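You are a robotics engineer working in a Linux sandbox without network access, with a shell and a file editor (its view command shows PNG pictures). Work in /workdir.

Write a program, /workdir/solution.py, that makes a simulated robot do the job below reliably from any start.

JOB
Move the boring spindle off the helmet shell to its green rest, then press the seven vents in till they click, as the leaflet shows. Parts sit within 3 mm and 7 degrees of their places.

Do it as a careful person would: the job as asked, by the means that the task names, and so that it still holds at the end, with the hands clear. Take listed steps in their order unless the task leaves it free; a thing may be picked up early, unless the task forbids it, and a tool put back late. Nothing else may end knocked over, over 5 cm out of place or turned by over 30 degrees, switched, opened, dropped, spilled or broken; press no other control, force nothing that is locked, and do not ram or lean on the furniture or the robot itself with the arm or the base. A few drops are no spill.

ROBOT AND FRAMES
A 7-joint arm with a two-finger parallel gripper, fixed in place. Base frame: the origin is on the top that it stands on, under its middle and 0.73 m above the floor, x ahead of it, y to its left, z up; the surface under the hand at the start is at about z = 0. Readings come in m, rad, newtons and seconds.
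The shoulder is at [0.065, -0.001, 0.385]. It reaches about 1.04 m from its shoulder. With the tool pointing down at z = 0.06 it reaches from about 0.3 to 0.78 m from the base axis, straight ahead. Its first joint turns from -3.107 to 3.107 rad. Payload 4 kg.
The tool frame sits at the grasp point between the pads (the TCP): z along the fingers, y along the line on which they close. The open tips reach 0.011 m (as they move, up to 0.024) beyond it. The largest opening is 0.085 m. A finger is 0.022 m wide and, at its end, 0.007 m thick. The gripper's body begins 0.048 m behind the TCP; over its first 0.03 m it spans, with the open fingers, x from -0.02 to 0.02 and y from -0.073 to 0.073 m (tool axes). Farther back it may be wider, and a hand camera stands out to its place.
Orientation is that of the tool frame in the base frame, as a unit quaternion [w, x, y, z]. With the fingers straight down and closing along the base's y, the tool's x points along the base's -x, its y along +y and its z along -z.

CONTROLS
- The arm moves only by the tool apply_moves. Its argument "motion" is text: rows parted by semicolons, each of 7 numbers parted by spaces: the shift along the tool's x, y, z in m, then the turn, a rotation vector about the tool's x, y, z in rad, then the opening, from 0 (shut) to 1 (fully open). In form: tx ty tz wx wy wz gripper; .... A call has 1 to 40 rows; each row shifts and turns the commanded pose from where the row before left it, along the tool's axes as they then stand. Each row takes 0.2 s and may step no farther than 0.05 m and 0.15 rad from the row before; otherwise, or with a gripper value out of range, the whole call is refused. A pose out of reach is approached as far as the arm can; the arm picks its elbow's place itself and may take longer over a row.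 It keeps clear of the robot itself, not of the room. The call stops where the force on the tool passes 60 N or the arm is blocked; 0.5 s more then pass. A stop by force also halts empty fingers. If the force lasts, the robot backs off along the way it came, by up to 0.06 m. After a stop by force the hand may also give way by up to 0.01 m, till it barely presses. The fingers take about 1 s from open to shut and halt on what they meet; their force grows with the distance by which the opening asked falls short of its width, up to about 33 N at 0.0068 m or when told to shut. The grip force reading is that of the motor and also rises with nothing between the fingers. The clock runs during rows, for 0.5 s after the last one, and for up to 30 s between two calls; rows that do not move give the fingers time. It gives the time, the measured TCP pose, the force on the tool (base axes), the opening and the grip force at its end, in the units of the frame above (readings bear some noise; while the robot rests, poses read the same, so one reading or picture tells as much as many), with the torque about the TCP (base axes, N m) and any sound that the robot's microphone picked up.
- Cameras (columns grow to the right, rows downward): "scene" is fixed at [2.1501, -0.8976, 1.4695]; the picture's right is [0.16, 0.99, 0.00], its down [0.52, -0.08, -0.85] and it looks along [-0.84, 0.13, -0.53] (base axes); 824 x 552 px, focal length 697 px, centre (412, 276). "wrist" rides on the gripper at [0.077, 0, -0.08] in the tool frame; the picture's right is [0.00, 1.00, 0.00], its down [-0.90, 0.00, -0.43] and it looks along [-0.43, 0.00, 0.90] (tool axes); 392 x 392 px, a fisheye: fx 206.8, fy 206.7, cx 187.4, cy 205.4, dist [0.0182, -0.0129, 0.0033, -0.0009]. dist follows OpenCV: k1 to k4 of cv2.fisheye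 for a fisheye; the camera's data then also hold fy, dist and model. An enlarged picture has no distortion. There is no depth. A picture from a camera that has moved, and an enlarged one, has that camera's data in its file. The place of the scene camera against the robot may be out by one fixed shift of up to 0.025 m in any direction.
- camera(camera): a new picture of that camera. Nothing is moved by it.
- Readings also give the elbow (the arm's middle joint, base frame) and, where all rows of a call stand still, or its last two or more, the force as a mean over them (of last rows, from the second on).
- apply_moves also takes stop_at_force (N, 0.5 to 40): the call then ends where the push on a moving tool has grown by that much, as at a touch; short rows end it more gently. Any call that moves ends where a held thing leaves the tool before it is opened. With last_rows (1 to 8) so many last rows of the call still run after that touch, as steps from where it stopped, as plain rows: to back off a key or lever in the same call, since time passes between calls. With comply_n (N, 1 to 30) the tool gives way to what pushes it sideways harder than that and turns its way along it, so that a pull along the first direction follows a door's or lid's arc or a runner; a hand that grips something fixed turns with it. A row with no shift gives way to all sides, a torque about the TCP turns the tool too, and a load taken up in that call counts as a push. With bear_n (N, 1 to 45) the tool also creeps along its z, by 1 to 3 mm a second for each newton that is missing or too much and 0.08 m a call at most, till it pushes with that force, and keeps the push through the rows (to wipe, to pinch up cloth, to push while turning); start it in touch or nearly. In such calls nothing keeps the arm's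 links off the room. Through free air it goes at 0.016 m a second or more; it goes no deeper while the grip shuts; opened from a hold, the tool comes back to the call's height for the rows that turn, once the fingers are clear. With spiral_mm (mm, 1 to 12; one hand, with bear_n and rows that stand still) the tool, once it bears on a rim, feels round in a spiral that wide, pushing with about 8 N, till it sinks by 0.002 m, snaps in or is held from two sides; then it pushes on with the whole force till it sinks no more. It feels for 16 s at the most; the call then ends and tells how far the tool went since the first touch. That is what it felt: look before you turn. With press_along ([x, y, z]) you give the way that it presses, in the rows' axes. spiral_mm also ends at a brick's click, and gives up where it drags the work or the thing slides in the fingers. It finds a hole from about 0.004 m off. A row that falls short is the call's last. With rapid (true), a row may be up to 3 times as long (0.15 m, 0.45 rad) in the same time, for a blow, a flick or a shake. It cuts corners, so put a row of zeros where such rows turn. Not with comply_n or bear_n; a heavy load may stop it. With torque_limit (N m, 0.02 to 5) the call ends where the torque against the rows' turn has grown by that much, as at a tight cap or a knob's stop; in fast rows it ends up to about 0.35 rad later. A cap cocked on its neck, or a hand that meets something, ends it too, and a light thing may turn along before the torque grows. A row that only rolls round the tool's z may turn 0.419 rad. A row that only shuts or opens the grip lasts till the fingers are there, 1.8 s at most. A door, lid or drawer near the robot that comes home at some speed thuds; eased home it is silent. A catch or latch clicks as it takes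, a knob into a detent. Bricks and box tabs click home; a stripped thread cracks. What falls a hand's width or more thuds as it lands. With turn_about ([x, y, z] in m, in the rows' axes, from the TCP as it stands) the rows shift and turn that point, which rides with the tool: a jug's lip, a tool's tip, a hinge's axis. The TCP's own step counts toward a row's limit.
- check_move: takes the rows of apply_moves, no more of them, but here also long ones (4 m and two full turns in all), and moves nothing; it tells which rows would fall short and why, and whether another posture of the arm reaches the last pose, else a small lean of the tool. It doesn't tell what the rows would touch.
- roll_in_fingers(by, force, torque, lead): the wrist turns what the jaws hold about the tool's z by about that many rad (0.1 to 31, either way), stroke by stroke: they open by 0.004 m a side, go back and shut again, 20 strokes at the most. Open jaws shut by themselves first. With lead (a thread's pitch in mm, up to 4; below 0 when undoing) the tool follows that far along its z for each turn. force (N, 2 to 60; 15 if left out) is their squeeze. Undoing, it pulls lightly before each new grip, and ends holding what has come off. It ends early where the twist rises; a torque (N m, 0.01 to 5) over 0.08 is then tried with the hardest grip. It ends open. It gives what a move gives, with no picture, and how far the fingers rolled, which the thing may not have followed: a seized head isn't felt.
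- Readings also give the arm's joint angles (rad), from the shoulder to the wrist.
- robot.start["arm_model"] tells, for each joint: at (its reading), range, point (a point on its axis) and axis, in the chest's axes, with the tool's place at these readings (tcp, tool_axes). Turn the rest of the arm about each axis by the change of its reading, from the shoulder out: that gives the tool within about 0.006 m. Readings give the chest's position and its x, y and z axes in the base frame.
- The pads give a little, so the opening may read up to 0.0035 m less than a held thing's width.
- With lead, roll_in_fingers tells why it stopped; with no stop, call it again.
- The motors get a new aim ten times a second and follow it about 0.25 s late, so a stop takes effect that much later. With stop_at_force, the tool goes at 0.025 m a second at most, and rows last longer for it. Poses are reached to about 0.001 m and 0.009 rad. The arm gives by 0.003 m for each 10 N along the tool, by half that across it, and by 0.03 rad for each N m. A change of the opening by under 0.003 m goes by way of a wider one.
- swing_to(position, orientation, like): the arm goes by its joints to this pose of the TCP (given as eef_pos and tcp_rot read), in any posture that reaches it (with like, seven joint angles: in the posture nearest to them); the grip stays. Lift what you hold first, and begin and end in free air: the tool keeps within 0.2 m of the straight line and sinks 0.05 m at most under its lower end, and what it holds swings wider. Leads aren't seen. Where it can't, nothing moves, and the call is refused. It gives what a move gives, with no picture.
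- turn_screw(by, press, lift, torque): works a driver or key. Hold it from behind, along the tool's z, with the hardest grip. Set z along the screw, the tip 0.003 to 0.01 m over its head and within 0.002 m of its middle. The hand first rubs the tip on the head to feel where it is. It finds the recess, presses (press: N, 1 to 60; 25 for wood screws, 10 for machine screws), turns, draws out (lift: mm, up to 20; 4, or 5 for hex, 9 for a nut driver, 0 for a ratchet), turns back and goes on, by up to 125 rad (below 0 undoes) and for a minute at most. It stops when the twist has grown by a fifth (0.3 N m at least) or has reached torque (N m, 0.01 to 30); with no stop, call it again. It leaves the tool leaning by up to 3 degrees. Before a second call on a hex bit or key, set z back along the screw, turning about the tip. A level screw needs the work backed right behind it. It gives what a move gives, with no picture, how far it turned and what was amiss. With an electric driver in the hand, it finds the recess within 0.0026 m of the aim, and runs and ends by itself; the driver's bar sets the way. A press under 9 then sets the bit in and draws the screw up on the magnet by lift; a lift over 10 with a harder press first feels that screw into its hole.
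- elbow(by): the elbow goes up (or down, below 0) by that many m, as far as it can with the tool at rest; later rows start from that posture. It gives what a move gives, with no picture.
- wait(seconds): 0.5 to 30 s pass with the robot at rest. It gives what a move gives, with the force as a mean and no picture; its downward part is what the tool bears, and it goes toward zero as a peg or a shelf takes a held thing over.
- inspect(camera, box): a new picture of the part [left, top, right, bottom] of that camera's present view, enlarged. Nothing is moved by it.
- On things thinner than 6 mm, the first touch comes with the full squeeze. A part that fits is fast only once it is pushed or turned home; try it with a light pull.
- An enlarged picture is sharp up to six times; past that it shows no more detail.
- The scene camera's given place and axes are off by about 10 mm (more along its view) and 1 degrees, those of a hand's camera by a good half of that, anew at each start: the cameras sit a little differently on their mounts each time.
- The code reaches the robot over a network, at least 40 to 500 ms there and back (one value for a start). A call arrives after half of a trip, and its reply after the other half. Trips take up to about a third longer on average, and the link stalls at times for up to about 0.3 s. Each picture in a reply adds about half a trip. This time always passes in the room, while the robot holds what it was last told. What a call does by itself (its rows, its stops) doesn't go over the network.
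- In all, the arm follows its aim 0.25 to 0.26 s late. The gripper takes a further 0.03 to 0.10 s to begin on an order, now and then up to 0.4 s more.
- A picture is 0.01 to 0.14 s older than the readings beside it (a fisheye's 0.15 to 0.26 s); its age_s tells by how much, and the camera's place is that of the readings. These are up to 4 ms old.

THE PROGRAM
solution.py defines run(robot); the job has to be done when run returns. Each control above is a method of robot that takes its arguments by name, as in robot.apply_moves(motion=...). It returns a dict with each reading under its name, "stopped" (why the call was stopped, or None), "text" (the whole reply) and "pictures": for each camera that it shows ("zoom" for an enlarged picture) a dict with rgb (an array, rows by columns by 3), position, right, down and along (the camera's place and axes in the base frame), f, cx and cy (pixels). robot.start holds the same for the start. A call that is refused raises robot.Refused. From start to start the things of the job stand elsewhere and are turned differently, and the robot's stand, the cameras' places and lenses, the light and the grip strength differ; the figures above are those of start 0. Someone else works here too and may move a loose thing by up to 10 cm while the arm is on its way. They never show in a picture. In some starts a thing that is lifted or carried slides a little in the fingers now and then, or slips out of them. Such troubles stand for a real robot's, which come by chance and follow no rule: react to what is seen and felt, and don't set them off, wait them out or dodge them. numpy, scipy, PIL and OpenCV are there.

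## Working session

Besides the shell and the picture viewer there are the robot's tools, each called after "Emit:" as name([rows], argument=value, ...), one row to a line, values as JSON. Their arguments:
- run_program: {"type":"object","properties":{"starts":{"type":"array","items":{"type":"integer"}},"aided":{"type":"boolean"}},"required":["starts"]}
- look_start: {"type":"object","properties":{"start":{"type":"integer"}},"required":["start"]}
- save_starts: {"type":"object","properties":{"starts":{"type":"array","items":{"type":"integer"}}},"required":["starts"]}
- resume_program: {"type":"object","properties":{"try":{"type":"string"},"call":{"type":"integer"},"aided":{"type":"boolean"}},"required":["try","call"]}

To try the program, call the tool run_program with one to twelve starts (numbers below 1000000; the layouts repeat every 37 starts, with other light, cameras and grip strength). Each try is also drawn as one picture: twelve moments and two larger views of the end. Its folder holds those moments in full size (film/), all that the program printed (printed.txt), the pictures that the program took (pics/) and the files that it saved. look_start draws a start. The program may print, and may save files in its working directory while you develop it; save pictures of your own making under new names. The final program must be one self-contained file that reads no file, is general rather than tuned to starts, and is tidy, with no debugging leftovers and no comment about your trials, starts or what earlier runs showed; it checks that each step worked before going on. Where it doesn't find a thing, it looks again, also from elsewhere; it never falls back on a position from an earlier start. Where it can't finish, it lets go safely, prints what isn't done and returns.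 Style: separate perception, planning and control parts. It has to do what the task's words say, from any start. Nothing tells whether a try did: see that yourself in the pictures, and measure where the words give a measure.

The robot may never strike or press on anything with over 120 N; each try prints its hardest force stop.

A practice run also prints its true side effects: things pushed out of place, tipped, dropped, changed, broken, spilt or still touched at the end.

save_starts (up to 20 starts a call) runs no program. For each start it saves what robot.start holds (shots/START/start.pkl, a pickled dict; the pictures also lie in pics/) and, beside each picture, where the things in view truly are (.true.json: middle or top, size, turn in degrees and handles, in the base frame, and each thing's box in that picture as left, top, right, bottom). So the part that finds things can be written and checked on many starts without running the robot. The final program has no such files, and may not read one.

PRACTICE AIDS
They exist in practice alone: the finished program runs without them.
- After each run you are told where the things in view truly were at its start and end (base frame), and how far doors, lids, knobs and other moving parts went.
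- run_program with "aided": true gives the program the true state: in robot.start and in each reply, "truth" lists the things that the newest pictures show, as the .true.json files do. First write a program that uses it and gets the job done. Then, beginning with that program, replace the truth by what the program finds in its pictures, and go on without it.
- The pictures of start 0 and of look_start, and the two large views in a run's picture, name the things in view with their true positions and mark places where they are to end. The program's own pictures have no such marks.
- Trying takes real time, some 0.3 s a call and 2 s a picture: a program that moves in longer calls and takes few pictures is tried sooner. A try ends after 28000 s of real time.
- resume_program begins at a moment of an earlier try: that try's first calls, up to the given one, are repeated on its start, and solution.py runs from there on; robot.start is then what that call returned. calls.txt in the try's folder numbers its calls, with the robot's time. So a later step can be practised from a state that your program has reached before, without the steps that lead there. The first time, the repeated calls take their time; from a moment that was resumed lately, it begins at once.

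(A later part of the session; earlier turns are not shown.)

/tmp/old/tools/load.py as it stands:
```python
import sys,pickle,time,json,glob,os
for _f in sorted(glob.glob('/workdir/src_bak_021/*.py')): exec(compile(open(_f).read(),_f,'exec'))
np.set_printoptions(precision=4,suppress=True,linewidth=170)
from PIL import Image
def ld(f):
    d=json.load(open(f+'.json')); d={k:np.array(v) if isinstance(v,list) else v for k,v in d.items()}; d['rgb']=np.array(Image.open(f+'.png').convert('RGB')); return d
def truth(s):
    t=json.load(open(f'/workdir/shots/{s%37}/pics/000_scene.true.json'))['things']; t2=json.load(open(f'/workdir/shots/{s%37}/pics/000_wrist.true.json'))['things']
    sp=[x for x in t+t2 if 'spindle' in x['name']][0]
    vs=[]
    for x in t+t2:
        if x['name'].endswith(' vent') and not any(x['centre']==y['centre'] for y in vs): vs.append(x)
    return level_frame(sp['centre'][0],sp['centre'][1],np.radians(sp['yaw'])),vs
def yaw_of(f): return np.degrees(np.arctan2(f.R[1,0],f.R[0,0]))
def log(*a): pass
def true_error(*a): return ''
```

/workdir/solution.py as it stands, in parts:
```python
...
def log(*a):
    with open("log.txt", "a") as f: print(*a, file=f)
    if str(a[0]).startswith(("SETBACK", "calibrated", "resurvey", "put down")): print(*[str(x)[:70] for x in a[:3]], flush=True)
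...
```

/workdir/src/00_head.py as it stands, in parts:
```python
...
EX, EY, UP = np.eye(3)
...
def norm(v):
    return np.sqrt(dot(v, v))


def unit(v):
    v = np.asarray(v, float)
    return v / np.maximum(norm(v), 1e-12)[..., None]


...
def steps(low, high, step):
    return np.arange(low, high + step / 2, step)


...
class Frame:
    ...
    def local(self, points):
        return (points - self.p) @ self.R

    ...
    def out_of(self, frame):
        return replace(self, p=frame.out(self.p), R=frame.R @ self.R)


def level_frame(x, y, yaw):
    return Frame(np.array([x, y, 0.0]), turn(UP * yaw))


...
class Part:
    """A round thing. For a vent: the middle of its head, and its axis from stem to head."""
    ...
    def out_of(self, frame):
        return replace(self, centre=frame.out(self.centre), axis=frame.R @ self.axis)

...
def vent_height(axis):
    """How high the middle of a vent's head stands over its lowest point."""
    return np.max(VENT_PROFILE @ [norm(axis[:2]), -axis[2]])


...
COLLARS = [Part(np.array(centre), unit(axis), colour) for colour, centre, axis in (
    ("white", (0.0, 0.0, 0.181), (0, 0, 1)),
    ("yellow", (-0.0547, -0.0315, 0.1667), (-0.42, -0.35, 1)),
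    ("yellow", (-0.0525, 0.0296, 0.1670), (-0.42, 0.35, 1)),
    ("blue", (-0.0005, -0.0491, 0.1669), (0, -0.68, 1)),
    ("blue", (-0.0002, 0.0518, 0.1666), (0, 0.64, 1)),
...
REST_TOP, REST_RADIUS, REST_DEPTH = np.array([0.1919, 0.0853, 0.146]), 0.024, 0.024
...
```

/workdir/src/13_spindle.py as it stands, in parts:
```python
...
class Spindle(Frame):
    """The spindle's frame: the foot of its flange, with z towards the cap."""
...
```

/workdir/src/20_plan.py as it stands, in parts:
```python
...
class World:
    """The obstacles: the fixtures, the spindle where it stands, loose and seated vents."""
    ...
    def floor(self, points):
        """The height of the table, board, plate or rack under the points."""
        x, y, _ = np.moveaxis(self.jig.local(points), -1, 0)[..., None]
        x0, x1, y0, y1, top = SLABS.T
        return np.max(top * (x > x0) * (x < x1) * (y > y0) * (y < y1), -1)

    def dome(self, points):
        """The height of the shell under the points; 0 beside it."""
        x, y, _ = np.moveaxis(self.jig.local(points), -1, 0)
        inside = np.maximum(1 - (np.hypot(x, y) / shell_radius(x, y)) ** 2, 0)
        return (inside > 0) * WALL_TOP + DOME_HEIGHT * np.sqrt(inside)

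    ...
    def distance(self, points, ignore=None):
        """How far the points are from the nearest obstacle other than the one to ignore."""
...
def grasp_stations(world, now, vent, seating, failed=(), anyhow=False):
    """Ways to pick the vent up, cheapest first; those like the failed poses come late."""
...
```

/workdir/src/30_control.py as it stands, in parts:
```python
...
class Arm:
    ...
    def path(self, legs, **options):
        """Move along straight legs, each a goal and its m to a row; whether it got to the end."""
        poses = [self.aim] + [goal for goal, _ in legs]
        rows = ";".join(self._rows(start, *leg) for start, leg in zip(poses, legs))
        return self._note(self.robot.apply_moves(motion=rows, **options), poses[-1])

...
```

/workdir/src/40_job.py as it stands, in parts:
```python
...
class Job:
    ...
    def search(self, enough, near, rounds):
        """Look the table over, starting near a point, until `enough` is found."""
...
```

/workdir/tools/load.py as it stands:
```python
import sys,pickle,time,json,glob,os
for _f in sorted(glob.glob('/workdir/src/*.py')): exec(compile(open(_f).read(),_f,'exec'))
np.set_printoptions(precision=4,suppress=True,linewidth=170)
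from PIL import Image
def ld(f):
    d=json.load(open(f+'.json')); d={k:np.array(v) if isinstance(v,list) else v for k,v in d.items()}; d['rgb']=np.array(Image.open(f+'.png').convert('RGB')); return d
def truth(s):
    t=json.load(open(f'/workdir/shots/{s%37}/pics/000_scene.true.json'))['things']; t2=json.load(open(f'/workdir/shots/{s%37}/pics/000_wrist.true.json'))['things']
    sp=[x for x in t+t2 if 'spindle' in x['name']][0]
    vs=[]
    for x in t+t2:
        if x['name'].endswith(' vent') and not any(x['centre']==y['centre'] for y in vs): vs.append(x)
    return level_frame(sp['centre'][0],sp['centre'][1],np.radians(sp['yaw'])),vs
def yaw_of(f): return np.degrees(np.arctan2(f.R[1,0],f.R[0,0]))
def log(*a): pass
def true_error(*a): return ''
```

Emit:
run_program(starts=[84,85,86,87,88,89,90,91,92,93,94,95], aided=true)

```text
start 84: the program ran to its end; ended at 690 s after 348 calls; force stops 0; side effects: none; picture: runs/026_start84/film.png
truly, at the start (base frame, m): boring spindle middle [0.488, -0.026, 0.242], turned -45.0 degrees; red vent middle [0.205, 0.033, 0.021], turned -64.0 degrees; blue vent middle [0.665, -0.218, 0.022], turned -10.0 degrees; yellow vent middle [0.267, 0.18, 0.021], turned 94.0 degrees; yellow vent middle [0.738, -0.291, 0.021], turned -93.0 degrees; blue vent middle [0.636, 0.149, 0.011], turned -37.0 degrees; red vent middle [0.465, -0.295, 0.011], turned 7.0 degrees; white vent middle [0.326, -0.094, 0.021], turned 92.0 degrees
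truly, at the end (base frame, m): boring spindle middle [0.684, -0.101, 0.206], turned -45.0 degrees; red vent middle [0.549, -0.042, 0.168], turned -4.0 degrees; blue vent middle [0.452, -0.061, 0.168], turned -19.0 degrees; yellow vent middle [0.426, -0.009, 0.168], turned 94.0 degrees; yellow vent middle [0.472, 0.034, 0.168], turned 13.0 degrees; blue vent middle [0.526, 0.013, 0.168], turned -110.0 degrees; red vent middle [0.502, -0.081, 0.168], turned -29.0 degrees; white vent middle [0.488, -0.026, 0.183], turned 127.0 degrees; helmet shell jig middle [0.513, -0.049, 0.095], turned -45.0 degrees; shell vent kit board middle [0.497, -0.04, 0.011], turned -45.0 degrees
calibrated [ 0.4871 -0.0256  0.    ] -44.965951132900194
SETBACK the vent has been moved
put down [0.7275 0.0382 0.0075] [-0.  0. -1.]
put down [0.3561 0.2678 0.023 ] [-0.7075  0.7067  0.    ]
put down [0.3385 0.2855 0.0265] [ 0. -0.  1.]
Done: the spindle is on its rest and the seven vents have clicked in.

start 85: the program ran to its end; ended at 622 s after 318 calls; force stops 0; side effects: none; picture: runs/026_start85/film.png
truly, at the start (base frame, m): boring spindle middle [0.488, -0.026, 0.242], turned -45.0 degrees; red vent middle [0.323, -0.149, 0.011], turned -24.0 degrees; blue vent middle [0.709, -0.26, 0.022], turned 174.0 degrees; yellow vent middle [0.37, 0.272, 0.021], turned 156.0 degrees; yellow vent middle [0.631, -0.379, 0.021], turned -69.0 degrees; blue vent middle [0.219, 0.097, 0.021], turned -125.0 degrees; red vent middle [0.796, -0.173, 0.021], turned 86.0 degrees; white vent middle [0.285, 0.146, 0.021], turned -163.0 degrees
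truly, at the end (base frame, m): boring spindle middle [0.685, -0.1, 0.206], turned -44.0 degrees; red vent middle [0.502, -0.081, 0.169], turned -65.0 degrees; blue vent middle [0.526, 0.013, 0.168], turned -131.0 degrees; yellow vent middle [0.472, 0.034, 0.168], turned -70.0 degrees; yellow vent middle [0.426, -0.009, 0.168], turned -160.0 degrees; blue vent middle [0.452, -0.061, 0.168], turned -53.0 degrees; red vent middle [0.549, -0.042, 0.168], turned 166.0 degrees; white vent middle [0.488, -0.026, 0.183], turned -113.0 degrees; helmet shell jig middle [0.513, -0.049, 0.095], turned -45.0 degrees; shell vent kit board middle [0.497, -0.04, 0.011], turned -45.0 degrees
calibrated [ 0.4884 -0.0254  0.    ] -44.69622405576128
SETBACK what was held slipped out of the fingers
put down [ 0.4295 -0.2626  0.013 ] [-0.7033 -0.7108  0.    ]
put down [ 0.4295 -0.2626  0.0165] [0. 0. 1.]
Done: the spindle is on its rest and the seven vents have clicked in.

start 86: the program ran to its end; ended at 872 s after 418 calls; force stops 0; side effects: none; picture: runs/026_start86/film.png
truly, at the start (base frame, m): boring spindle middle [0.413, 0.277, 0.242], turned 0.0 degrees; red vent middle [0.158, 0.076, 0.012], turned 1.0 degrees; blue vent middle [0.536, 0.074, 0.011], turned -102.0 degrees; yellow vent middle [0.199, 0.091, 0.011], turned -9.0 degrees; yellow vent middle [0.457, 0.073, 0.011], turned -82.0 degrees; blue vent middle [0.41, 0.504, 0.011], turned -148.0 degrees; red vent middle [0.694, 0.392, 0.021], turned 85.0 degrees; white vent middle [0.366, 0.098, 0.011], turned 79.0 degrees; helmet shell jig middle [0.447, 0.278, 0.095], turned 0.0 degrees; shell vent kit board middle [0.43, 0.273, 0.011], turned 0.0 degrees
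truly, at the end (base frame, m): boring spindle middle [0.605, 0.363, 0.206], turned 0.0 degrees; red vent middle [0.467, 0.309, 0.168], turned -149.0 degrees; blue vent middle [0.412, 0.227, 0.169], turned 166.0 degrees; yellow vent middle [0.357, 0.245, 0.169], turned -50.0 degrees; yellow vent middle [0.359, 0.308, 0.168], turned 84.0 degrees; blue vent middle [0.413, 0.331, 0.169], turned 113.0 degrees; red vent middle [0.462, 0.248, 0.168], turned 99.0 degrees; white vent middle [0.413, 0.277, 0.183], turned -103.0 degrees; helmet shell jig middle [0.447, 0.278, 0.095], turned 0.0 degrees; shell vent kit board middle [0.43, 0.273, 0.011], turned 0.0 degrees
calibrated [0.4126 0.2778 0.    ] 0.395973028738359
put down [0.4641 0.0681 0.013 ] [-0.7022 -0.712  -0.    ]
SETBACK what was held slipped out of the fingers
put down [0.5141 0.0685 0.0075] [ 0.  0. -1.]
put down [0.5141 0.0685 0.013 ] [-0.7022 -0.712   0.    ]
put down [0.5141 0.0685 0.0165] [-0.  0.  1.]
put down [0.5141 0.0685 0.013 ] [ 0.0069 -1.      0.    ]
put down [0.5141 0.0685 0.0165] [-0. -0.  1.]
Done: the spindle is on its rest and the seven vents have clicked in.

start 87: the program ran to its end; ended at 460 s after 254 calls; force stops 0; side effects: none; picture: runs/026_start87/film.png
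truly, at the start (base frame, m): boring spindle middle [0.413, 0.277, 0.242], turned 0.0 degrees; red vent middle [0.416, 0.099, 0.011], turned 120.0 degrees; blue vent middle [0.705, 0.386, 0.021], turned 165.0 degrees; yellow vent middle [0.121, 0.256, 0.021], turned 108.0 degrees; yellow vent middle [0.767, 0.217, 0.021], turned -37.0 degrees; blue vent middle [0.223, 0.354, 0.021], turned -170.0 degrees; red vent middle [0.674, 0.181, 0.022], turned -18.0 degrees; white vent middle [0.457, 0.122, 0.021], turned 2.0 degrees; shell vent leaflet middle [0.09, 0.545, 0.133], turned 0.0 degrees
truly, at the end (base frame, m): boring spindle middle [0.605, 0.363, 0.206], turned 0.0 degrees; red vent middle [0.462, 0.248, 0.169], turned 121.0 degrees; blue vent middle [0.413, 0.331, 0.168], turned -178.0 degrees; yellow vent middle [0.359, 0.308, 0.168], turned 61.0 degrees; yellow vent middle [0.357, 0.245, 0.168], turned 105.0 degrees; blue vent middle [0.412, 0.226, 0.168], turned 109.0 degrees; red vent middle [0.468, 0.308, 0.168], turned 124.0 degrees; white vent middle [0.413, 0.277, 0.183], turned 37.0 degrees; helmet shell jig middle [0.448, 0.278, 0.095], turned 0.0 degrees; shell vent kit board middle [0.43, 0.273, 0.011], turned 0.0 degrees
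calibrated [0.4134 0.277  0.    ] 0.017000971395550877
Done: the spindle is on its rest and the seven vents have clicked in.

start 88: the program ran to its end; ended at 406 s after 250 calls; force stops 0; side effects: none; picture: runs/026_start88/film.png
truly, at the start (base frame, m): boring spindle middle [0.277, 0.487, 0.242], turned -90.0 degrees; red vent middle [0.092, 0.667, 0.011], turned -130.0 degrees; blue vent middle [0.114, 0.296, 0.021], turned -37.0 degrees; yellow vent middle [0.394, 0.787, 0.021], turned 46.0 degrees; yellow vent middle [0.36, 0.121, 0.021], turned 164.0 degrees; blue vent middle [0.306, 0.68, 0.021], turned 91.0 degrees; red vent middle [0.387, 0.225, 0.021], turned -158.0 degrees; white vent middle [0.303, 0.806, 0.021], turned 82.0 degrees
truly, at the end (base frame, m): boring spindle middle [0.363, 0.295, 0.206], turned -91.0 degrees; red vent middle [0.248, 0.438, 0.169], turned -68.0 degrees; blue vent middle [0.226, 0.488, 0.169], turned -48.0 degrees; yellow vent middle [0.308, 0.541, 0.168], turned 52.0 degrees; yellow vent middle [0.245, 0.543, 0.169], turned 130.0 degrees; blue vent middle [0.331, 0.488, 0.168], turned 49.0 degrees; red vent middle [0.308, 0.433, 0.169], turned 18.0 degrees; white vent middle [0.277, 0.487, 0.183], turned 47.0 degrees; helmet shell jig middle [0.278, 0.453, 0.095], turned -90.0 degrees; shell vent kit board middle [0.273, 0.47, 0.011], turned -90.0 degrees
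calibrated [0.2777 0.487  0.    ] -89.87360872852965
Done: the spindle is on its rest and the seven vents have clicked in.

start 89: the program ran to its end; ended at 579 s after 306 calls; force stops 0; side effects: none; picture: runs/026_start89/film.png
truly, at the start (base frame, m): boring spindle middle [0.453, 0.01, 0.242], turned -45.0 degrees; red vent middle [0.276, -0.091, 0.011], turned 173.0 degrees; blue vent middle [0.603, -0.315, 0.021], turned -43.0 degrees; yellow vent middle [0.189, -0.014, 0.011], turned 105.0 degrees; yellow vent middle [0.493, -0.286, 0.011], turned -97.0 degrees; blue vent middle [0.382, 0.193, 0.022], turned 40.0 degrees; red vent middle [0.716, -0.26, 0.021], turned -122.0 degrees; white vent middle [0.18, 0.199, 0.021], turned 113.0 degrees; shell vent leaflet middle [0.413, 0.428, 0.133], turned -45.0 degrees; helmet shell jig middle [0.478, -0.014, 0.095], turned -45.0 degrees
truly, at the end (base frame, m): boring spindle middle [0.649, -0.065, 0.206], turned -45.0 degrees; red vent middle [0.513, -0.007, 0.169], turned 116.0 degrees; blue vent middle [0.417, -0.026, 0.169], turned -148.0 degrees; yellow vent middle [0.436, 0.07, 0.169], turned 113.0 degrees; yellow vent middle [0.39, 0.027, 0.168], turned -145.0 degrees; blue vent middle [0.49, 0.048, 0.168], turned 148.0 degrees; red vent middle [0.467, -0.046, 0.168], turned -117.0 degrees; white vent middle [0.453, 0.01, 0.183], turned 171.0 degrees; helmet shell jig middle [0.478, -0.014, 0.095], turned -45.0 degrees; shell vent kit board middle [0.462, -0.005, 0.011], turned -45.0 degrees
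calibrated [0.4522 0.0097 0.    ] -44.88316860788631
SETBACK the vent has been moved
put down [0.3207 0.3029 0.023 ] [-1.    -0.002  0.   ]
put down [0.2499 0.3735 0.0165] [ 0. -0.  1.]
Done: the spindle is on its rest and the seven vents have clicked in.

start 90: the program ran to its end; ended at 576 s after 343 calls; force stops 0; side effects: none; picture: runs/026_start90/film.png
truly, at the start (base frame, m): boring spindle middle [0.364, 0.327, 0.242], turned 0.0 degrees; red vent middle [0.218, 0.149, 0.011], turned 136.0 degrees; blue vent middle [0.535, 0.544, 0.011], turned 12.0 degrees; yellow vent middle [0.402, 0.495, 0.011], turned -173.0 degrees; yellow vent middle [0.74, 0.255, 0.021], turned -70.0 degrees; blue vent middle [0.096, 0.414, 0.021], turned -99.0 degrees; red vent middle [0.434, 0.144, 0.011], turned -147.0 degrees; white vent middle [0.078, 0.333, 0.021], turned 74.0 degrees
truly, at the end (base frame, m): boring spindle middle [0.555, 0.413, 0.206], turned 0.0 degrees; red vent middle [0.418, 0.358, 0.168], turned -73.0 degrees; blue vent middle [0.362, 0.276, 0.169], turned 17.0 degrees; yellow vent middle [0.309, 0.358, 0.168], turned -109.0 degrees; yellow vent middle [0.307, 0.295, 0.168], turned 88.0 degrees; blue vent middle [0.363, 0.381, 0.168], turned -156.0 degrees; red vent middle [0.412, 0.298, 0.169], turned -89.0 degrees; white vent middle [0.363, 0.327, 0.183], turned -29.0 degrees; helmet shell jig middle [0.398, 0.328, 0.095], turned 0.0 degrees; shell vent kit board middle [0.38, 0.323, 0.011], turned 0.0 degrees
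calibrated [0.3624 0.327  0.    ] 0.3103922585272328
put down [0.5129 0.2428 0.0365] [ 0. -0.  1.]
SETBACK the grip on the vent failed
SETBACK the vent has been moved
put down [0.5135 0.1178 0.013 ] [ 0.0054 -1.      0.    ]
put down [0.5135 0.1178 0.0165] [0. 0. 1.]
Done: the spindle is on its rest and the seven vents have clicked in.

start 91: the program ran to its end; ended at 432 s after 262 calls; force stops 0; side effects: none; picture: runs/026_start91/film.png
truly, at the start (base frame, m): boring spindle middle [0.453, 0.01, 0.242], turned -45.0 degrees; red vent middle [0.232, 0.25, 0.021], turned 90.0 degrees; blue vent middle [0.723, -0.203, 0.021], turned 161.0 degrees; yellow vent middle [0.532, 0.193, 0.011], turned -77.0 degrees; yellow vent middle [0.762, -0.145, 0.021], turned -97.0 degrees; blue vent middle [0.243, 0.188, 0.021], turned -168.0 degrees; red vent middle [0.707, -0.119, 0.021], turned -4.0 degrees; white vent middle [0.281, 0.283, 0.021], turned -178.0 degrees
truly, at the end (base frame, m): boring spindle middle [0.649, -0.065, 0.206], turned -45.0 degrees; red vent middle [0.467, -0.046, 0.169], turned 65.0 degrees; blue vent middle [0.416, -0.025, 0.169], turned 13.0 degrees; yellow vent middle [0.436, 0.07, 0.168], turned -62.0 degrees; yellow vent middle [0.39, 0.027, 0.168], turned 8.0 degrees; blue vent middle [0.49, 0.048, 0.168], turned 114.0 degrees; red vent middle [0.513, -0.006, 0.168], turned -35.0 degrees; white vent middle [0.453, 0.01, 0.183], turned 73.0 degrees; helmet shell jig middle [0.478, -0.014, 0.095], turned -45.0 degrees; shell vent kit board middle [0.462, -0.005, 0.011], turned -45.0 degrees
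calibrated [0.4524 0.0105 0.    ] -44.96865754592376
Done: the spindle is on its rest and the seven vents have clicked in.

start 92: the program ran to its end; ended at 767 s after 436 calls; force stops 0; side effects: none; picture: runs/026_start92/film.png
truly, at the start (base frame, m): boring spindle middle [0.488, -0.026, 0.242], turned -45.0 degrees; red vent middle [0.305, -0.122, 0.011], turned -50.0 degrees; blue vent middle [0.467, -0.317, 0.011], turned 14.0 degrees; yellow vent middle [0.573, 0.17, 0.011], turned -86.0 degrees; yellow vent middle [0.748, -0.314, 0.021], turned -132.0 degrees; blue vent middle [0.368, -0.186, 0.011], turned 116.0 degrees; red vent middle [0.779, -0.175, 0.021], turned 43.0 degrees; white vent middle [0.202, -0.01, 0.011], turned -148.0 degrees; helmet shell jig middle [0.513, -0.049, 0.095], turned -45.0 degrees
truly, at the end (base frame, m): boring spindle middle [0.684, -0.1, 0.206], turned -45.0 degrees; red vent middle [0.549, -0.042, 0.169], turned 122.0 degrees; blue vent middle [0.526, 0.013, 0.169], turned 104.0 degrees; yellow vent middle [0.426, -0.009, 0.168], turned -48.0 degrees; yellow vent middle [0.472, 0.034, 0.168], turned -42.0 degrees; blue vent middle [0.452, -0.061, 0.168], turned 134.0 degrees; red vent middle [0.502, -0.081, 0.168], turned -33.0 degrees; white vent middle [0.488, -0.026, 0.183], turned 142.0 degrees; helmet shell jig middle [0.513, -0.049, 0.095], turned -45.0 degrees; shell vent kit board middle [0.497, -0.04, 0.011], turned -45.0 degrees
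calibrated [ 0.4882 -0.025   0.    ] -44.96303292846632
put down [ 0.4459 -0.2796  0.013 ] [-0.7067 -0.7076  0.    ]
SETBACK what was held slipped out of the fingers
put down [ 0.4459 -0.2796  0.013 ] [-0.7067 -0.7076  0.    ]
put down [ 0.4282 -0.2619  0.0165] [0. 0. 1.]
SETBACK what was held slipped out of the fingers
put down [0.3395 0.286  0.023 ] [ 0.7076 -0.7067  0.    ]
put down [0.3572 0.2683 0.0265] [-0. -0.  1.]
Done: the spindle is on its rest and the seven vents have clicked in.

start 93: the program ran to its end; ended at 689 s after 354 calls; force stops 0; side effects: none; picture: runs/026_start93/film.png
truly, at the start (base frame, m): boring spindle middle [0.096, 0.488, 0.242], turned 45.0 degrees; red vent middle [-0.056, 0.238, 0.021], turned 126.0 degrees; blue vent middle [0.386, 0.69, 0.021], turned 154.0 degrees; yellow vent middle [-0.128, 0.433, 0.022], turned 80.0 degrees; yellow vent middle [0.323, 0.446, 0.011], turned -155.0 degrees; blue vent middle [-0.113, 0.256, 0.021], turned 18.0 degrees; red vent middle [0.425, 0.538, 0.011], turned 118.0 degrees; white vent middle [-0.202, 0.348, 0.021], turned -64.0 degrees; helmet shell jig middle [0.12, 0.513, 0.095], turned 45.0 degrees
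truly, at the end (base frame, m): boring spindle middle [0.171, 0.684, 0.206], turned 45.0 degrees; red vent middle [0.112, 0.549, 0.169], turned -37.0 degrees; blue vent middle [0.058, 0.526, 0.169], turned -38.0 degrees; yellow vent middle [0.036, 0.472, 0.168], turned 145.0 degrees; yellow vent middle [0.079, 0.426, 0.168], turned 92.0 degrees; blue vent middle [0.131, 0.452, 0.168], turned -1.0 degrees; red vent middle [0.151, 0.502, 0.168], turned 86.0 degrees; white vent middle [0.096, 0.488, 0.183], turned 144.0 degrees; helmet shell jig middle [0.12, 0.513, 0.095], turned 45.0 degrees; shell vent kit board middle [0.111, 0.497, 0.011], turned 45.0 degrees
calibrated [0.0952 0.4876 0.    ] 45.00256448150578
SETBACK the grip on the vent failed
SETBACK the vent has been moved
SETBACK what was held slipped out of the fingers
put down [0.2968 0.3922 0.013 ] [ 0. -1.  0.]
put down [0.2968 0.3922 0.0165] [ 0. -0.  1.]
Done: the spindle is on its rest and the seven vents have clicked in.

start 94: the program ran to its end; ended at 529 s after 257 calls; force stops 0; side effects: none; picture: runs/026_start94/film.png
truly, at the start (base frame, m): boring spindle middle [0.264, 0.327, 0.242], turned 0.0 degrees; red vent middle [0.162, 0.134, 0.011], turned -165.0 degrees; blue vent middle [0.402, 0.134, 0.011], turned -79.0 degrees; yellow vent middle [0.239, 0.504, 0.011], turned 159.0 degrees; yellow vent middle [0.369, 0.502, 0.011], turned 18.0 degrees; blue vent middle [-0.04, 0.264, 0.021], turned -147.0 degrees; red vent middle [0.521, 0.235, 0.021], turned 6.0 degrees; white vent middle [0.067, 0.392, 0.022], turned -98.0 degrees
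truly, at the end (base frame, m): boring spindle middle [0.455, 0.413, 0.206], turned 0.0 degrees; red vent middle [0.318, 0.359, 0.168], turned -20.0 degrees; blue vent middle [0.262, 0.276, 0.169], turned -99.0 degrees; yellow vent middle [0.207, 0.295, 0.168], turned 147.0 degrees; yellow vent middle [0.209, 0.358, 0.168], turned 76.0 degrees; blue vent middle [0.263, 0.381, 0.169], turned 111.0 degrees; red vent middle [0.312, 0.298, 0.169], turned 14.0 degrees; white vent middle [0.264, 0.327, 0.183], turned -122.0 degrees; helmet shell jig middle [0.298, 0.328, 0.095], turned 0.0 degrees; shell vent kit board middle [0.28, 0.323, 0.011], turned 0.0 degrees
calibrated [0.2633 0.3271 0.    ] 0.008822090558480317
Done: the spindle is on its rest and the seven vents have clicked in.

start 95: the program ran to its end; ended at 683 s after 373 calls; force stops 0; side effects: none; picture: runs/026_start95/film.png
truly, at the start (base frame, m): boring spindle middle [0.413, 0.327, 0.242], turned 0.0 degrees; red vent middle [0.428, 0.166, 0.021], turned -4.0 degrees; blue vent middle [0.497, 0.172, 0.021], turned 174.0 degrees; yellow vent middle [0.285, 0.165, 0.021], turned 9.0 degrees; yellow vent middle [0.638, 0.17, 0.021], turned -112.0 degrees; blue vent middle [0.152, 0.237, 0.021], turned -14.0 degrees; red vent middle [0.75, 0.352, 0.021], turned 173.0 degrees; white vent middle [0.358, 0.104, 0.011], turned -8.0 degrees
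truly, at the end (base frame, m): boring spindle middle [0.605, 0.413, 0.206], turned 0.0 degrees; red vent middle [0.467, 0.359, 0.169], turned 113.0 degrees; blue vent middle [0.412, 0.276, 0.168], turned 176.0 degrees; yellow vent middle [0.359, 0.358, 0.169], turned -153.0 degrees; yellow vent middle [0.357, 0.295, 0.168], turned 27.0 degrees; blue vent middle [0.412, 0.381, 0.168], turned -99.0 degrees; red vent middle [0.462, 0.298, 0.169], turned 123.0 degrees; white vent middle [0.413, 0.327, 0.183], turned 132.0 degrees; helmet shell jig middle [0.447, 0.328, 0.095], turned 0.0 degrees; shell vent kit board middle [0.43, 0.323, 0.011], turned 0.0 degrees
calibrated [0.4129 0.3272 0.    ] 0.02537626263405771
put down [0.488  0.0922 0.013 ] [-0.7068 -0.7074 -0.    ]
SETBACK what was held slipped out of the fingers
SETBACK what was held slipped out of the fingers
put down [0.488  0.1172 0.013 ] [ 0.0004 -1.      0.    ]
put down [0.513  0.1172 0.0165] [-0. -0.  1.]
Done: the spindle is on its rest and the seven vents have clicked in.
```

```bash
cd /workdir; cat > tools/audit.py <<'EOF'
import sys,glob,re,numpy as np
for d in sorted(sum((glob.glob(f'runs/{int(r):03d}_start*') for r in sys.argv[1:]),[])):
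    L=open(d+'/log.txt').read().splitlines()
    snaps=sum('snap' in l for l in L if l.startswith('   move')); thuds=sum('thud' in l for l in L if l.startswith(('   move','   heard')))
    fs=[]; odd=[]
    for k,l in enumerate(L):
        m=re.match(r'   move \[(.*?)\] miss \[(.*?)\] F \[(.*?)\] w .* t ([\d.]+)(.*)',l)
        if m:
            F=np.array(eval('['+m[3]+']')); miss=np.array(m[2].split(),float); fs.append(np.linalg.norm(F))
            if L[k-1].startswith('   like') and (np.linalg.norm(F[:2])>3 or abs(F[2])>6 or m[5].strip() and 'held thing' not in m[5]): odd.append((float(m[4]),F.tolist(),m[5][:40]))
            elif 'stopped' in m[5] and 'changed by' not in m[5]: odd.append((float(m[4]),m[5][:50]))
    sp=[l for l in L if l.startswith('spindle in hand')]
    z=[float(re.search(r'\[(.*?)\]',l)[1].split()[2]) for l in sp]
    print(d[5:],'snaps',snaps,'thuds',thuds,'spiral',sum(l.startswith('   spiral') for l in L),'maxF',round(max(fs)),'picks of spindle',sum(l.startswith('pick spindle') for l in L),'z',np.round([min(z),max(z)]),odd[:4])
EOF
python tools/audit.py 25 26
```

```text
025_start72 snaps 7 thuds 0 spiral 0 maxF 17 picks of spindle 1 z [111. 111.] []
025_start73 snaps 7 thuds 1 spiral 0 maxF 18 picks of spindle 1 z [112. 113.] []
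025_start74 snaps 7 thuds 0 spiral 0 maxF 16 picks of spindle 1 z [111. 112.] []
025_start75 snaps 7 thuds 0 spiral 0 maxF 17 picks of spindle 1 z [113. 114.] []
025_start76 snaps 7 thuds 0 spiral 0 maxF 17 picks of spindle 1 z [111. 111.] [(72.7, [-0.4, 0.9, -6.6], ' ')]
025_start77 snaps 7 thuds 0 spiral 0 maxF 24 picks of spindle 1 z [113. 114.] []
025_start78 snaps 7 thuds 0 spiral 0 maxF 16 picks of spindle 1 z [110. 111.] []
025_start79 snaps 7 thuds 0 spiral 0 maxF 17 picks of spindle 1 z [112. 112.] []
025_start80 snaps 7 thuds 0 spiral 0 maxF 16 picks of spindle 1 z [111. 111.] []
025_start81 snaps 7 thuds 0 spiral 0 maxF 17 picks of spindle 1 z [114. 119.] []
025_start82 snaps 7 thuds 0 spiral 0 maxF 18 picks of spindle 1 z [112. 112.] []
025_start83 snaps 7 thuds 0 spiral 0 maxF 17 picks of spindle 1 z [111. 111.] []
026_start84 snaps 7 thuds 0 spiral 0 maxF 17 picks of spindle 1 z [112. 112.] []
026_start85 snaps 7 thuds 1 spiral 0 maxF 18 picks of spindle 1 z [112. 113.] []
026_start86 snaps 7 thuds 0 spiral 0 maxF 18 picks of spindle 1 z [113. 114.] [(74.1, [0.3, 0.2, -6.3], ' ')]
026_start87 snaps 7 thuds 0 spiral 0 maxF 15 picks of spindle 1 z [112. 113.] [(63.9, [0.1, -1.3, -6.2], ' ')]
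026_start88 snaps 7 thuds 0 spiral 0 maxF 17 picks of spindle 1 z [118. 118.] []
026_start89 snaps 7 thuds 0 spiral 0 maxF 17 picks of spindle 1 z [113. 113.] []
026_start90 snaps 7 thuds 0 spiral 0 maxF 16 picks of spindle 1 z [111. 111.] []
026_start91 snaps 7 thuds 0 spiral 0 maxF 16 picks of spindle 1 z [112. 112.] []
026_start92 snaps 7 thuds 0 spiral 0 maxF 18 picks of spindle 1 z [114. 114.] []
026_start93 snaps 7 thuds 1 spiral 0 maxF 15 picks of spindle 1 z [110. 110.] [(443.6, [-0.2, -0.1, 0.4], '   thud'), (444.5, ' stopped in row 1: the held thing left the tool; t')]
026_start94 snaps 7 thuds 0 spiral 0 maxF 15 picks of spindle 1 z [113. 113.] []
026_start95 snaps 7 thuds 0 spiral 0 maxF 17 picks of spindle 1 z [112. 113.] [(542.0, ' stopped in row 1: the held thing left the tool; t')]
```

```bash
cd /workdir; for s in 025_start76:72.7 026_start86:74.1 026_start87:63.9; do grep -B7 -A4 " t ${s#*:}" runs/${s%:*}/log.txt | cut -c1-230; echo; done
```

```text
confirm spindle 0.34629771704608886 [-0.0006 -0.001   0.0043] 0.4781054439478257
   move [0.3629 0.327  0.293 ] miss [-1.7038  0.1689 -0.6   ] F [0.6, -0.2, 0.2] w 0.0848 q [0.81, 0.436, -0.016, 1.686, 0.005, 1.021, 2.32] t 61.8 
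   move [0.3629 0.327  0.293 ] miss [-1.4038 -0.2311 -1.    ] F [-0.2, 1.0, 0.2] w 0.0441 q [0.81, 0.436, -0.016, 1.686, 0.005, 1.021, 2.32] t 63.9 
   move [0.3629 0.327  0.341 ] miss [-1.0038  0.1689  0.2   ] F [0.6, 0.2, -4.6] w 0.0441 q [0.801, 0.384, -0.028, 1.595, 0.009, 1.166, 2.314] t 66.8 
spindle in hand 0.65 [ -1.2774  -0.224  111.4972] [-0.3555 -0.0643] centre [0.3634 0.3269 0.2903] 0.5882358068779758 [([0.364, 0.327, 0.291], 0.0, 0)] [0.01, -0.01, 0.0]
  route 1 [[-0.0, 0.0, 0.32], [0.19, 0.09, 0.28]]
   like [0.7009 0.8975 0.     0.7825 0.0049 1.4576 2.441 ] off 0.033
   move [0.5521 0.4133 0.3035] miss [-0.6072  0.4093 -1.0869] F [-0.4, 0.9, -6.6] w 0.0441 q [0.689, 0.897, -0.033, 0.787, 0.033, 1.452, 2.431] t 72.7 
spindle in hand 0.76 [ -1.8351  -0.2253 111.3097] [ 0.1262 -0.0915] centre [0.5537 0.4132 0.2525] 0.5849236704535725 [([0.554, 0.413, 0.253], 0.0, 1)] [-0.04, 0.04, -0.02]
   move [0.5525 0.4133 0.2833] miss [-0.1859  0.0568 -0.313 ] F [-0.7, -0.4, -5.7] w 0.0441 q [0.684, 0.913, -0.038, 0.817, 0.033, 1.412, 2.431] t 76.7 
spindle in hand 0.75 [ -2.1495   0.0991 111.2467] [ 0.4237 -0.1944] centre [0.5537 0.4131 0.2333] 0.4310050433262842 [([0.554, 0.413, 0.234], 0.0, 0)] [-0.01, 0.03, 0.02]
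   move [0.5525 0.4133 0.2453] miss [ 0.5141 -0.7432 10.487 ] F [-0.5, -0.5, -4.7] w 0.0441 q [0.689, 0.929, -0.017, 0.871, 0.016, 1.342, 2.442] t 82.4 stopped in row 13: the force on the tool changed by as much 

confirm spindle 0.6677268181752761 [ 0.0011 -0.0008 -0.0017] 0.7915479247069966
   move [0.4126 0.2778 0.293 ] miss [-1.0129 -1.1832  0.9   ] F [0.1, 0.2, 0.0] w 0.0855 q [0.623, 0.44, -0.058, 1.676, 0.026, 1.026, 2.464] t 63.2 
   move [0.4126 0.2778 0.293 ] miss [-0.9129 -0.8832  1.    ] F [-0.5, 0.7, 1.2] w 0.044 q [0.625, 0.44, -0.056, 1.676, 0.028, 1.028, 2.461] t 65.6 
   move [0.4126 0.2778 0.331 ] miss [-0.0129 -0.0832  0.1   ] F [-0.5, 0.4, -6.5] w 0.044 q [0.639, 0.4, -0.035, 1.606, 0.014, 1.136, 2.473] t 68.1 
spindle in hand 0.59 [ -0.4426   0.4116 113.288 ] [ 0.1945 -0.0563] centre [0.4127 0.2781 0.2784] 0.2593571435125012 [([0.414, 0.278, 0.279], 0.0, 0)] [-0.04, 0.01, -0.01]
  route 1 [[-0.0, -0.0, 0.31], [0.19, 0.08, 0.28]]
   like [ 0.5893  0.9439  0.      0.6805 -0.001   1.5205  2.5644] off 0.042
   move [0.6032 0.3635 0.3053] miss [ 0.0198 -0.7192 -0.7892] F [0.3, 0.2, -6.3] w 0.044 q [0.572, 0.944, -0.042, 0.684, 0.033, 1.517, 2.552] t 74.1 
spindle in hand 0.72 [ -0.2661   0.9361 113.8178] [-0.4199 -0.223 ] centre [0.6036 0.3636 0.252 ] 0.6866957894200129 [([0.604, 0.363, 0.253], 0.0, 0)] [-0.02, 0.02, -0.01]
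   move [0.6021 0.3633 0.2858] miss [ 1.0607  0.0841 -0.6155] F [-0.2, -0.4, -5.2] w 0.044 q [0.579, 0.942, -0.04, 0.747, 0.044, 1.449, 2.543] t 78.2 
spindle in hand 0.69 [ -0.2      0.9028 113.597 ] [-0.216  -0.2195] centre [0.6039 0.3639 0.2326] 0.2719034514179809 [([0.605, 0.363, 0.233], 0.0, 1)] [0.0, 0.0, 0.01]
   move [0.6021 0.3633 0.2478] miss [ 0.5607  0.3841 10.2845] F [-0.3, 0.9, -4.3] w 0.044 q [0.576, 0.958, -0.047, 0.805, 0.049, 1.377, 2.539] t 84.0 stopped in row 13: the force on the tool changed by as much 

confirm spindle 0.6055631363279758 [ 0.0006 -0.0007 -0.001 ] 0.21935096198275095
   move [0.4134 0.277  0.293 ] miss [0.3995 1.6009 0.4   ] F [-0.1, 0.1, 0.4] w 0.0852 q [0.648, 0.447, -0.019, 1.665, 0.005, 1.031, 2.471] t 54.6 
   move [0.4134 0.277  0.293 ] miss [0.2995 1.1009 0.7   ] F [-0.2, -0.2, -0.3] w 0.044 q [0.648, 0.445, -0.019, 1.667, 0.005, 1.031, 2.471] t 56.6 
   move [0.4134 0.277  0.331 ] miss [ 0.3995  0.1009 -0.4   ] F [0.2, 1.2, -6.5] w 0.044 q [0.641, 0.403, -0.028, 1.6, 0.009, 1.14, 2.47] t 58.8 
spindle in hand 0.53 [ -0.8489  -1.5801 113.2207] [0.7354 0.8653] centre [0.4137 0.2765 0.2782] 0.9055782164251575 [([0.413, 0.277, 0.279], 0.0, 1)] [0.01, 0.04, 0.01]
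  route 1 [[0.0, 0.0, 0.31], [0.19, 0.09, 0.28]]
   like [ 0.5767  0.9478  0.      0.6728 -0.0197  1.5236  2.5697] off 0.042
   move [0.6056 0.3622 0.3052] miss [ 0.0766 -0.2608  0.1668] F [0.1, -1.3, -6.2] w 0.044 q [0.562, 0.951, -0.042, 0.668, 0.016, 1.527, 2.552] t 63.9 
spindle in hand 0.65 [  0.1141  -1.2557 112.4635] [0.4569 0.7027] centre [0.6046 0.3622 0.2538] 0.35981954410103506 [([0.605, 0.362, 0.254], 0.0, 1)] [-0.02, -0.02, 0.0]
   move [0.606  0.3622 0.2845] miss [-0.529  -0.6627 -0.466 ] F [-0.7, 0.0, -3.7] w 0.044 q [0.562, 0.948, -0.045, 0.74, 0.021, 1.45, 2.55] t 67.0 
spindle in hand 0.66 [ -0.2124  -1.5149 112.1976] [0.5257 0.8069] centre [0.605  0.3615 0.2327] 0.18123189016937524 [([0.605, 0.362, 0.233], 0.0, 0)] [-0.03, 0.0, 0.05]
   move [0.606  0.3622 0.2465] miss [-0.629   0.1373 10.934 ] F [0.1, -0.5, -4.3] w 0.044 q [0.572, 0.963, -0.016, 0.794, -0.002, 1.382, 2.559] t 72.0 stopped in row 12: the force on the tool changed by as much 
```

```bash
cd /workdir; cat tools/tplan.py | head -30; cat > tools/landings.py <<'EOF'
exec(open('/workdir/tools/load.py').read())
import re
out=[]
for d in sorted(glob.glob('runs/0[12][0-9]_start*')):
    if not os.path.exists(d+'/log.txt') or int(d[5:8])<17: continue
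    L=open(d+'/log.txt').read().splitlines(); want=None; last=None; route=None
    cal=[l for l in L if l.startswith('calibrated')]
    if not cal: continue
    p=np.array(re.search(r'\[(.*?)\]',cal[-1])[1].split(),float); jig=level_frame(p[0],p[1],np.radians(float(cal[-1].split(']')[1].split()[0])))
    for l in L:
        m=re.match(r'   move \[(.*?)\] miss \[(.*?)\]',l)
        if m: here=jig.local(np.array(m[1].split(),float)+np.array(m[2].split(),float)/1000)
        if l.startswith('SETBACK what was held') and last: want=(last,here)
        if l.startswith('pick spindle'): last=None
        m=re.match(r'pick (white|yellow|blue|red) \[(.*?)\] \[(.*?)\] cost ([\d.]+)',l)
        if m:
            last=m[1]
            if want:
                c=jig.local(np.array(m[2].split(),float)); out.append((d[5:],want[1].round(2),c.round(3),round(float(m[3].split()[2]),1),round(float(m[4]),1))); want=None
for o in out: print(*o)
print(len(out))
pickle.dump(out,open('/tmp/landings.pkl','wb'))
EOF
python tools/landings.py
```

```text
exec(open('/workdir/tools/load.py').read())
def truth_vents(s):
    J,V=truth(s); out=[]
    for x in V:
        t=np.radians(x['tilt']); a=np.radians(x['yaw'])
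        ax=np.array([np.sin(t)*np.cos(a),np.sin(t)*np.sin(a),np.cos(t)])
        out.append(Part(np.array(x['centre'])+ax*0.0045,ax,x['name'].split()[0]))
    return J,out
def start_q(s):
    d=pickle.load(open(f'shots/{s}/start.pkl','rb')); qm=np.array(d['joint angles'])
    T=Frame(np.array(d['eef_pos']),Rotation.from_quat(np.roll(d['tcp_rot'],-1)).as_matrix())
    return posture_at(T,qm)
rng=np.random.default_rng(0)
VB=np.r_[hand_balls(0.024),[(0,0,PAD_TIP,0.018)]]
if __name__=='__main__':
  allr=[]
  for s in map(int,sys.argv[1:]) if len(sys.argv)>1 else range(37):
    J,V=truth_vents(s); w=World(J); w.spindle=Spindle(J.out(REST_TOP),J.R); w.loose=list(V)
    q=start_q(s)
    t0=time.time(); o=f'{s:2d}'; tt=0; tr=0; tp=[]
    def go(st,loaded):
        global q,tt,tr
        t1=time.time()
        r=plan_route(w,q,st.posture,VB if loaded else hand_balls(WIDE),loaded,rng); q=st.posture
        if not r: return 'NOROUTE'
        t=sum((travel_time(a,b)+.7) for a,b in zip(r,r[1:])); tt+=t
        if not loaded: return f'{len(r)-1}'
        tp.append(time.time()-t1)
        ways=[fingertips(tool_at(np.linspace(a,b,12))) for a,b in zip(r,r[1:])]
        risk=sum((travel_time(a,b)+.7)*w.hazard(x).mean() for a,b,x in zip(r,r[1:],ways)); tr+=risk
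018_start10 [0.15 0.26 0.08] [0.095 0.298 0.014] 0.5 2.4
018_start2 [ 0.14 -0.03  0.21] [-0.282 -0.016  0.022] -0.0 5.1
018_start27 [-0.12  0.09  0.17] [-0.18   0.033  0.022] -0.0 23.1
018_start27 [-0.08  0.15  0.16] [-0.179  0.146  0.026] 1.0 1.5
018_start27 [-0.3   0.11  0.07] [ 0.196 -0.235  0.006] -1.0 11.1
018_start27 [ 0.18 -0.23  0.05] [ 0.198 -0.272  0.007] -1.0 11.5
018_start27 [ 0.16 -0.16  0.08] [ 0.189 -0.152  0.024] 0.5 9.9
018_start27 [-0.02  0.03  0.29] [-0.287  0.089  0.026] 1.0 1.4
019_start17 [0.25 0.   0.22] [-0.074  0.186  0.016] 1.0 2.1
019_start6 [0.01 0.11 0.21] [0.107 0.168 0.016] 1.0 1.4
019_start6 [ 0.32 -0.13  0.09] [ 0.331 -0.083  0.016] -1.0 12.8
019_start6 [-0.22  0.06  0.09] [-0.184  0.05   0.024] 0.5 18.8
020_start25 [-0.19  0.08  0.08] [-0.195  0.079  0.026] 1.0 1.7
020_start25 [-0.13  0.06  0.19] [-0.174  0.069  0.026] 1.0 1.6
020_start25 [-0.17  0.08  0.17] [-0.186  0.079  0.023] 0.3 2.4
020_start29 [ 0.32 -0.17  0.07] [-0.316  0.137  0.026] 1.0 1.7
020_start30 [-0.06 -0.03  0.24] [0.283 0.139 0.026] 1.0 2.4
020_start32 [-0.11 -0.19  0.16] [0.292 0.069 0.026] 1.0 1.4
020_start34 [-0.27  0.08  0.09] [-0.27   0.014  0.026] 1.0 1.5
020_start34 [ 0.17 -0.08  0.16] [-0.177 -0.207  0.016] 1.0 1.6
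020_start35 [-0.22 -0.01  0.1 ] [-0.185 -0.061  0.022] 0.0 19.5
020_start6 [-0.24  0.09  0.14] [-0.302  0.08   0.026] 1.0 1.5
020_start6 [-0.13  0.14  0.19] [-0.194  0.057  0.024] 0.5 25.3
021_start43 [-0.32  0.08  0.07] [-0.324  0.065  0.026] 1.0 1.4
021_start43 [-0.24  0.09  0.13] [-0.307  0.077  0.026] 1.0 1.5
021_start63 [ 0.2  -0.1   0.15] [-0.228  0.101  0.029] 1.0 1.9
023_start61 [-0.33  0.1   0.06] [-0.323  0.142  0.022] -0.0 18.5
023_start70 [-0.06 -0.25  0.06] [ 0.21  -0.238  0.012] 0.0 6.1
023_start71 [-0.28 -0.03  0.07] [-0.283 -0.026  0.026] 1.0 1.3
025_start73 [-0.12  0.16  0.15] [-0.216  0.162  0.012] -0.6 26.3
025_start73 [ 0.17 -0.09  0.1 ] [ 0.142 -0.056  0.027] -1.0 11.0
025_start73 [ 0.09 -0.02  0.35] [ 0.122 -0.093  0.027] -1.0 10.4
025_start75 [ 0.2  -0.09  0.13] [ 0.155 -0.208  0.007] -1.0 11.1
026_start85 [0.04 0.03 0.25] [ 0.152 -0.098  0.032] 0.0 18.5
026_start86 [ 0.06 -0.18  0.09] [ 0.074 -0.177  0.016] 1.0 1.7
026_start92 [ 0.2  -0.19  0.08] [ 0.218 -0.142  0.022] -0.0 19.4
026_start92 [-0.26 -0.06  0.09] [-0.312 -0.113  0.026] 1.0 1.6
026_start93 [ 0.14 -0.07  0.21] [ 0.146 -0.234  0.008] -1.0 9.8
026_start95 [ 0.12 -0.15  0.08] [ 0.115 -0.121  0.036] 1.0 0.9
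026_start95 [-0.08 -0.21  0.07] [-0.186 -0.276  0.012] 0.0 18.6
40
```

```bash
cd /workdir; cat > /tmp/pocket.py <<'EOF'
exec(open('/workdir/tools/tplan.py').read().split("if __name__")[0])
from multiprocessing import Pool
lay={}
for s in range(37):
    J,V=truth(s); lay.setdefault((round(J.p[0],2),round(J.p[1],2),round(yaw_of(J))),[]).append(s)
print(lay)
xs,ys=steps(0.08,0.27,0.01),steps(0.0,0.15,0.01)
def one(a):
    s,x,y=a
    J,V=truth(s); w=World(J); w.spindle=Spindle(J.out(REST_TOP),J.R); seat=COLLARS[6].out_of(J); seating=np.zeros(13)
    rng=np.random.default_rng(int(x*1e4+y*100)); bad=0;n=0
    for ax in (UP,-UP,unit([*rng.normal(size=2),0])):
        p=J.out([x,y,0]); p[2]=w.floor(p)+vent_height(ax)
        if w.distance(p[None]+0.012*UP)[0]<0.009 or w.dome(p)>0: return -1
        v=Part(p,ax,'red'); w.loose=[v]
        bad+=not grasp_stations(w,None,v,seating,(),True)
    return bad
if __name__=='__main__':
  for s in [v[0] for v in sorted(lay.values(),key=len)[::-1][:3]]:
    with Pool(2) as P: r=np.array(P.map(one,[(s,x,y) for y in ys[::-1] for x in xs])).reshape(len(ys),-1)
    print(s); 
    for y,row in zip(ys[::-1],r): print(f'{y:.2f}',''.join('#' if v<0 else '.' if v==0 else str(v) for v in row))
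EOF
time OMP_NUM_THREADS=1 timeout 560 python /tmp/pocket.py
```

```text
{(np.float64(0.26), np.float64(0.33), 0): [0, 3, 20, 28], (np.float64(0.49), np.float64(-0.03), -45): [1, 10, 11, 18, 25, 32, 34, 35], (np.float64(0.36), np.float64(0.33), 0): [2, 4, 7, 16, 29, 30, 33], (np.float64(0.45), np.float64(0.01), -45): [5, 6, 8, 9, 15, 17, 24, 27], (np.float64(0.41), np.float64(0.28), 0): [12, 13, 26], (np.float64(0.28), np.float64(0.49), -90): [14], (np.float64(0.1), np.float64(0.49), 45): [19], (np.float64(0.41), np.float64(0.33), 0): [21, 22], (np.float64(0.42), np.float64(0.04), -45): [23, 36], (np.float64(0.33), np.float64(0.24), -90): [31]}
5
0.15 ####################
0.14 ####################
0.13 ####################
0.12 ####################
0.11 ####################
0.10 ####################
0.09 ####################
0.08 ####################
0.07 ####################
0.06 ####################
0.05 ####################
0.04 ####################
0.03 ####################
0.02 ####################
0.01 ####################
0.00 ####################
1
0.15 ####################
0.14 ####################
0.13 ####################
0.12 ####################
0.11 ####################
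0.10 ####################
0.09 ####################
0.08 ####################
0.07 ####################
0.06 ####################
0.05 ####################
0.04 ####################
0.03 ####################
0.02 ####################
0.01 ####################
0.00 ####################
real	9m20.019s
user	13m44.954s
sys	1m47.381s
```

```bash
cd /workdir; sed -i 's/        p=J.out(\[x,y,0\]); /        w.loose=[]; p=J.out([x,y,0]); /; s/xs,ys=steps(0.08,0.27,0.01),steps(0.0,0.15,0.01)/xs,ys=steps(0.10,0.26,0.016),steps(0.01,0.14,0.016)/; s/\[::-1\]\[:3\]\]/[::-1][1:3]]/' /tmp/pocket.py; time OMP_NUM_THREADS=1 OPENBLAS_NUM_THREADS=1 timeout 560 python /tmp/pocket.py | tail -n +2
```

```text
1
0.14 .......111.
0.12 ........13.
0.11 #11...#322.
0.09 ##111###.1.
0.07 #3333##..1.
0.06 ##32.....1.
0.04 ##31......1
0.03 ###1......1
0.01 ###........
real	9m20.055s
user	7m57.520s
sys	0m56.447s
```

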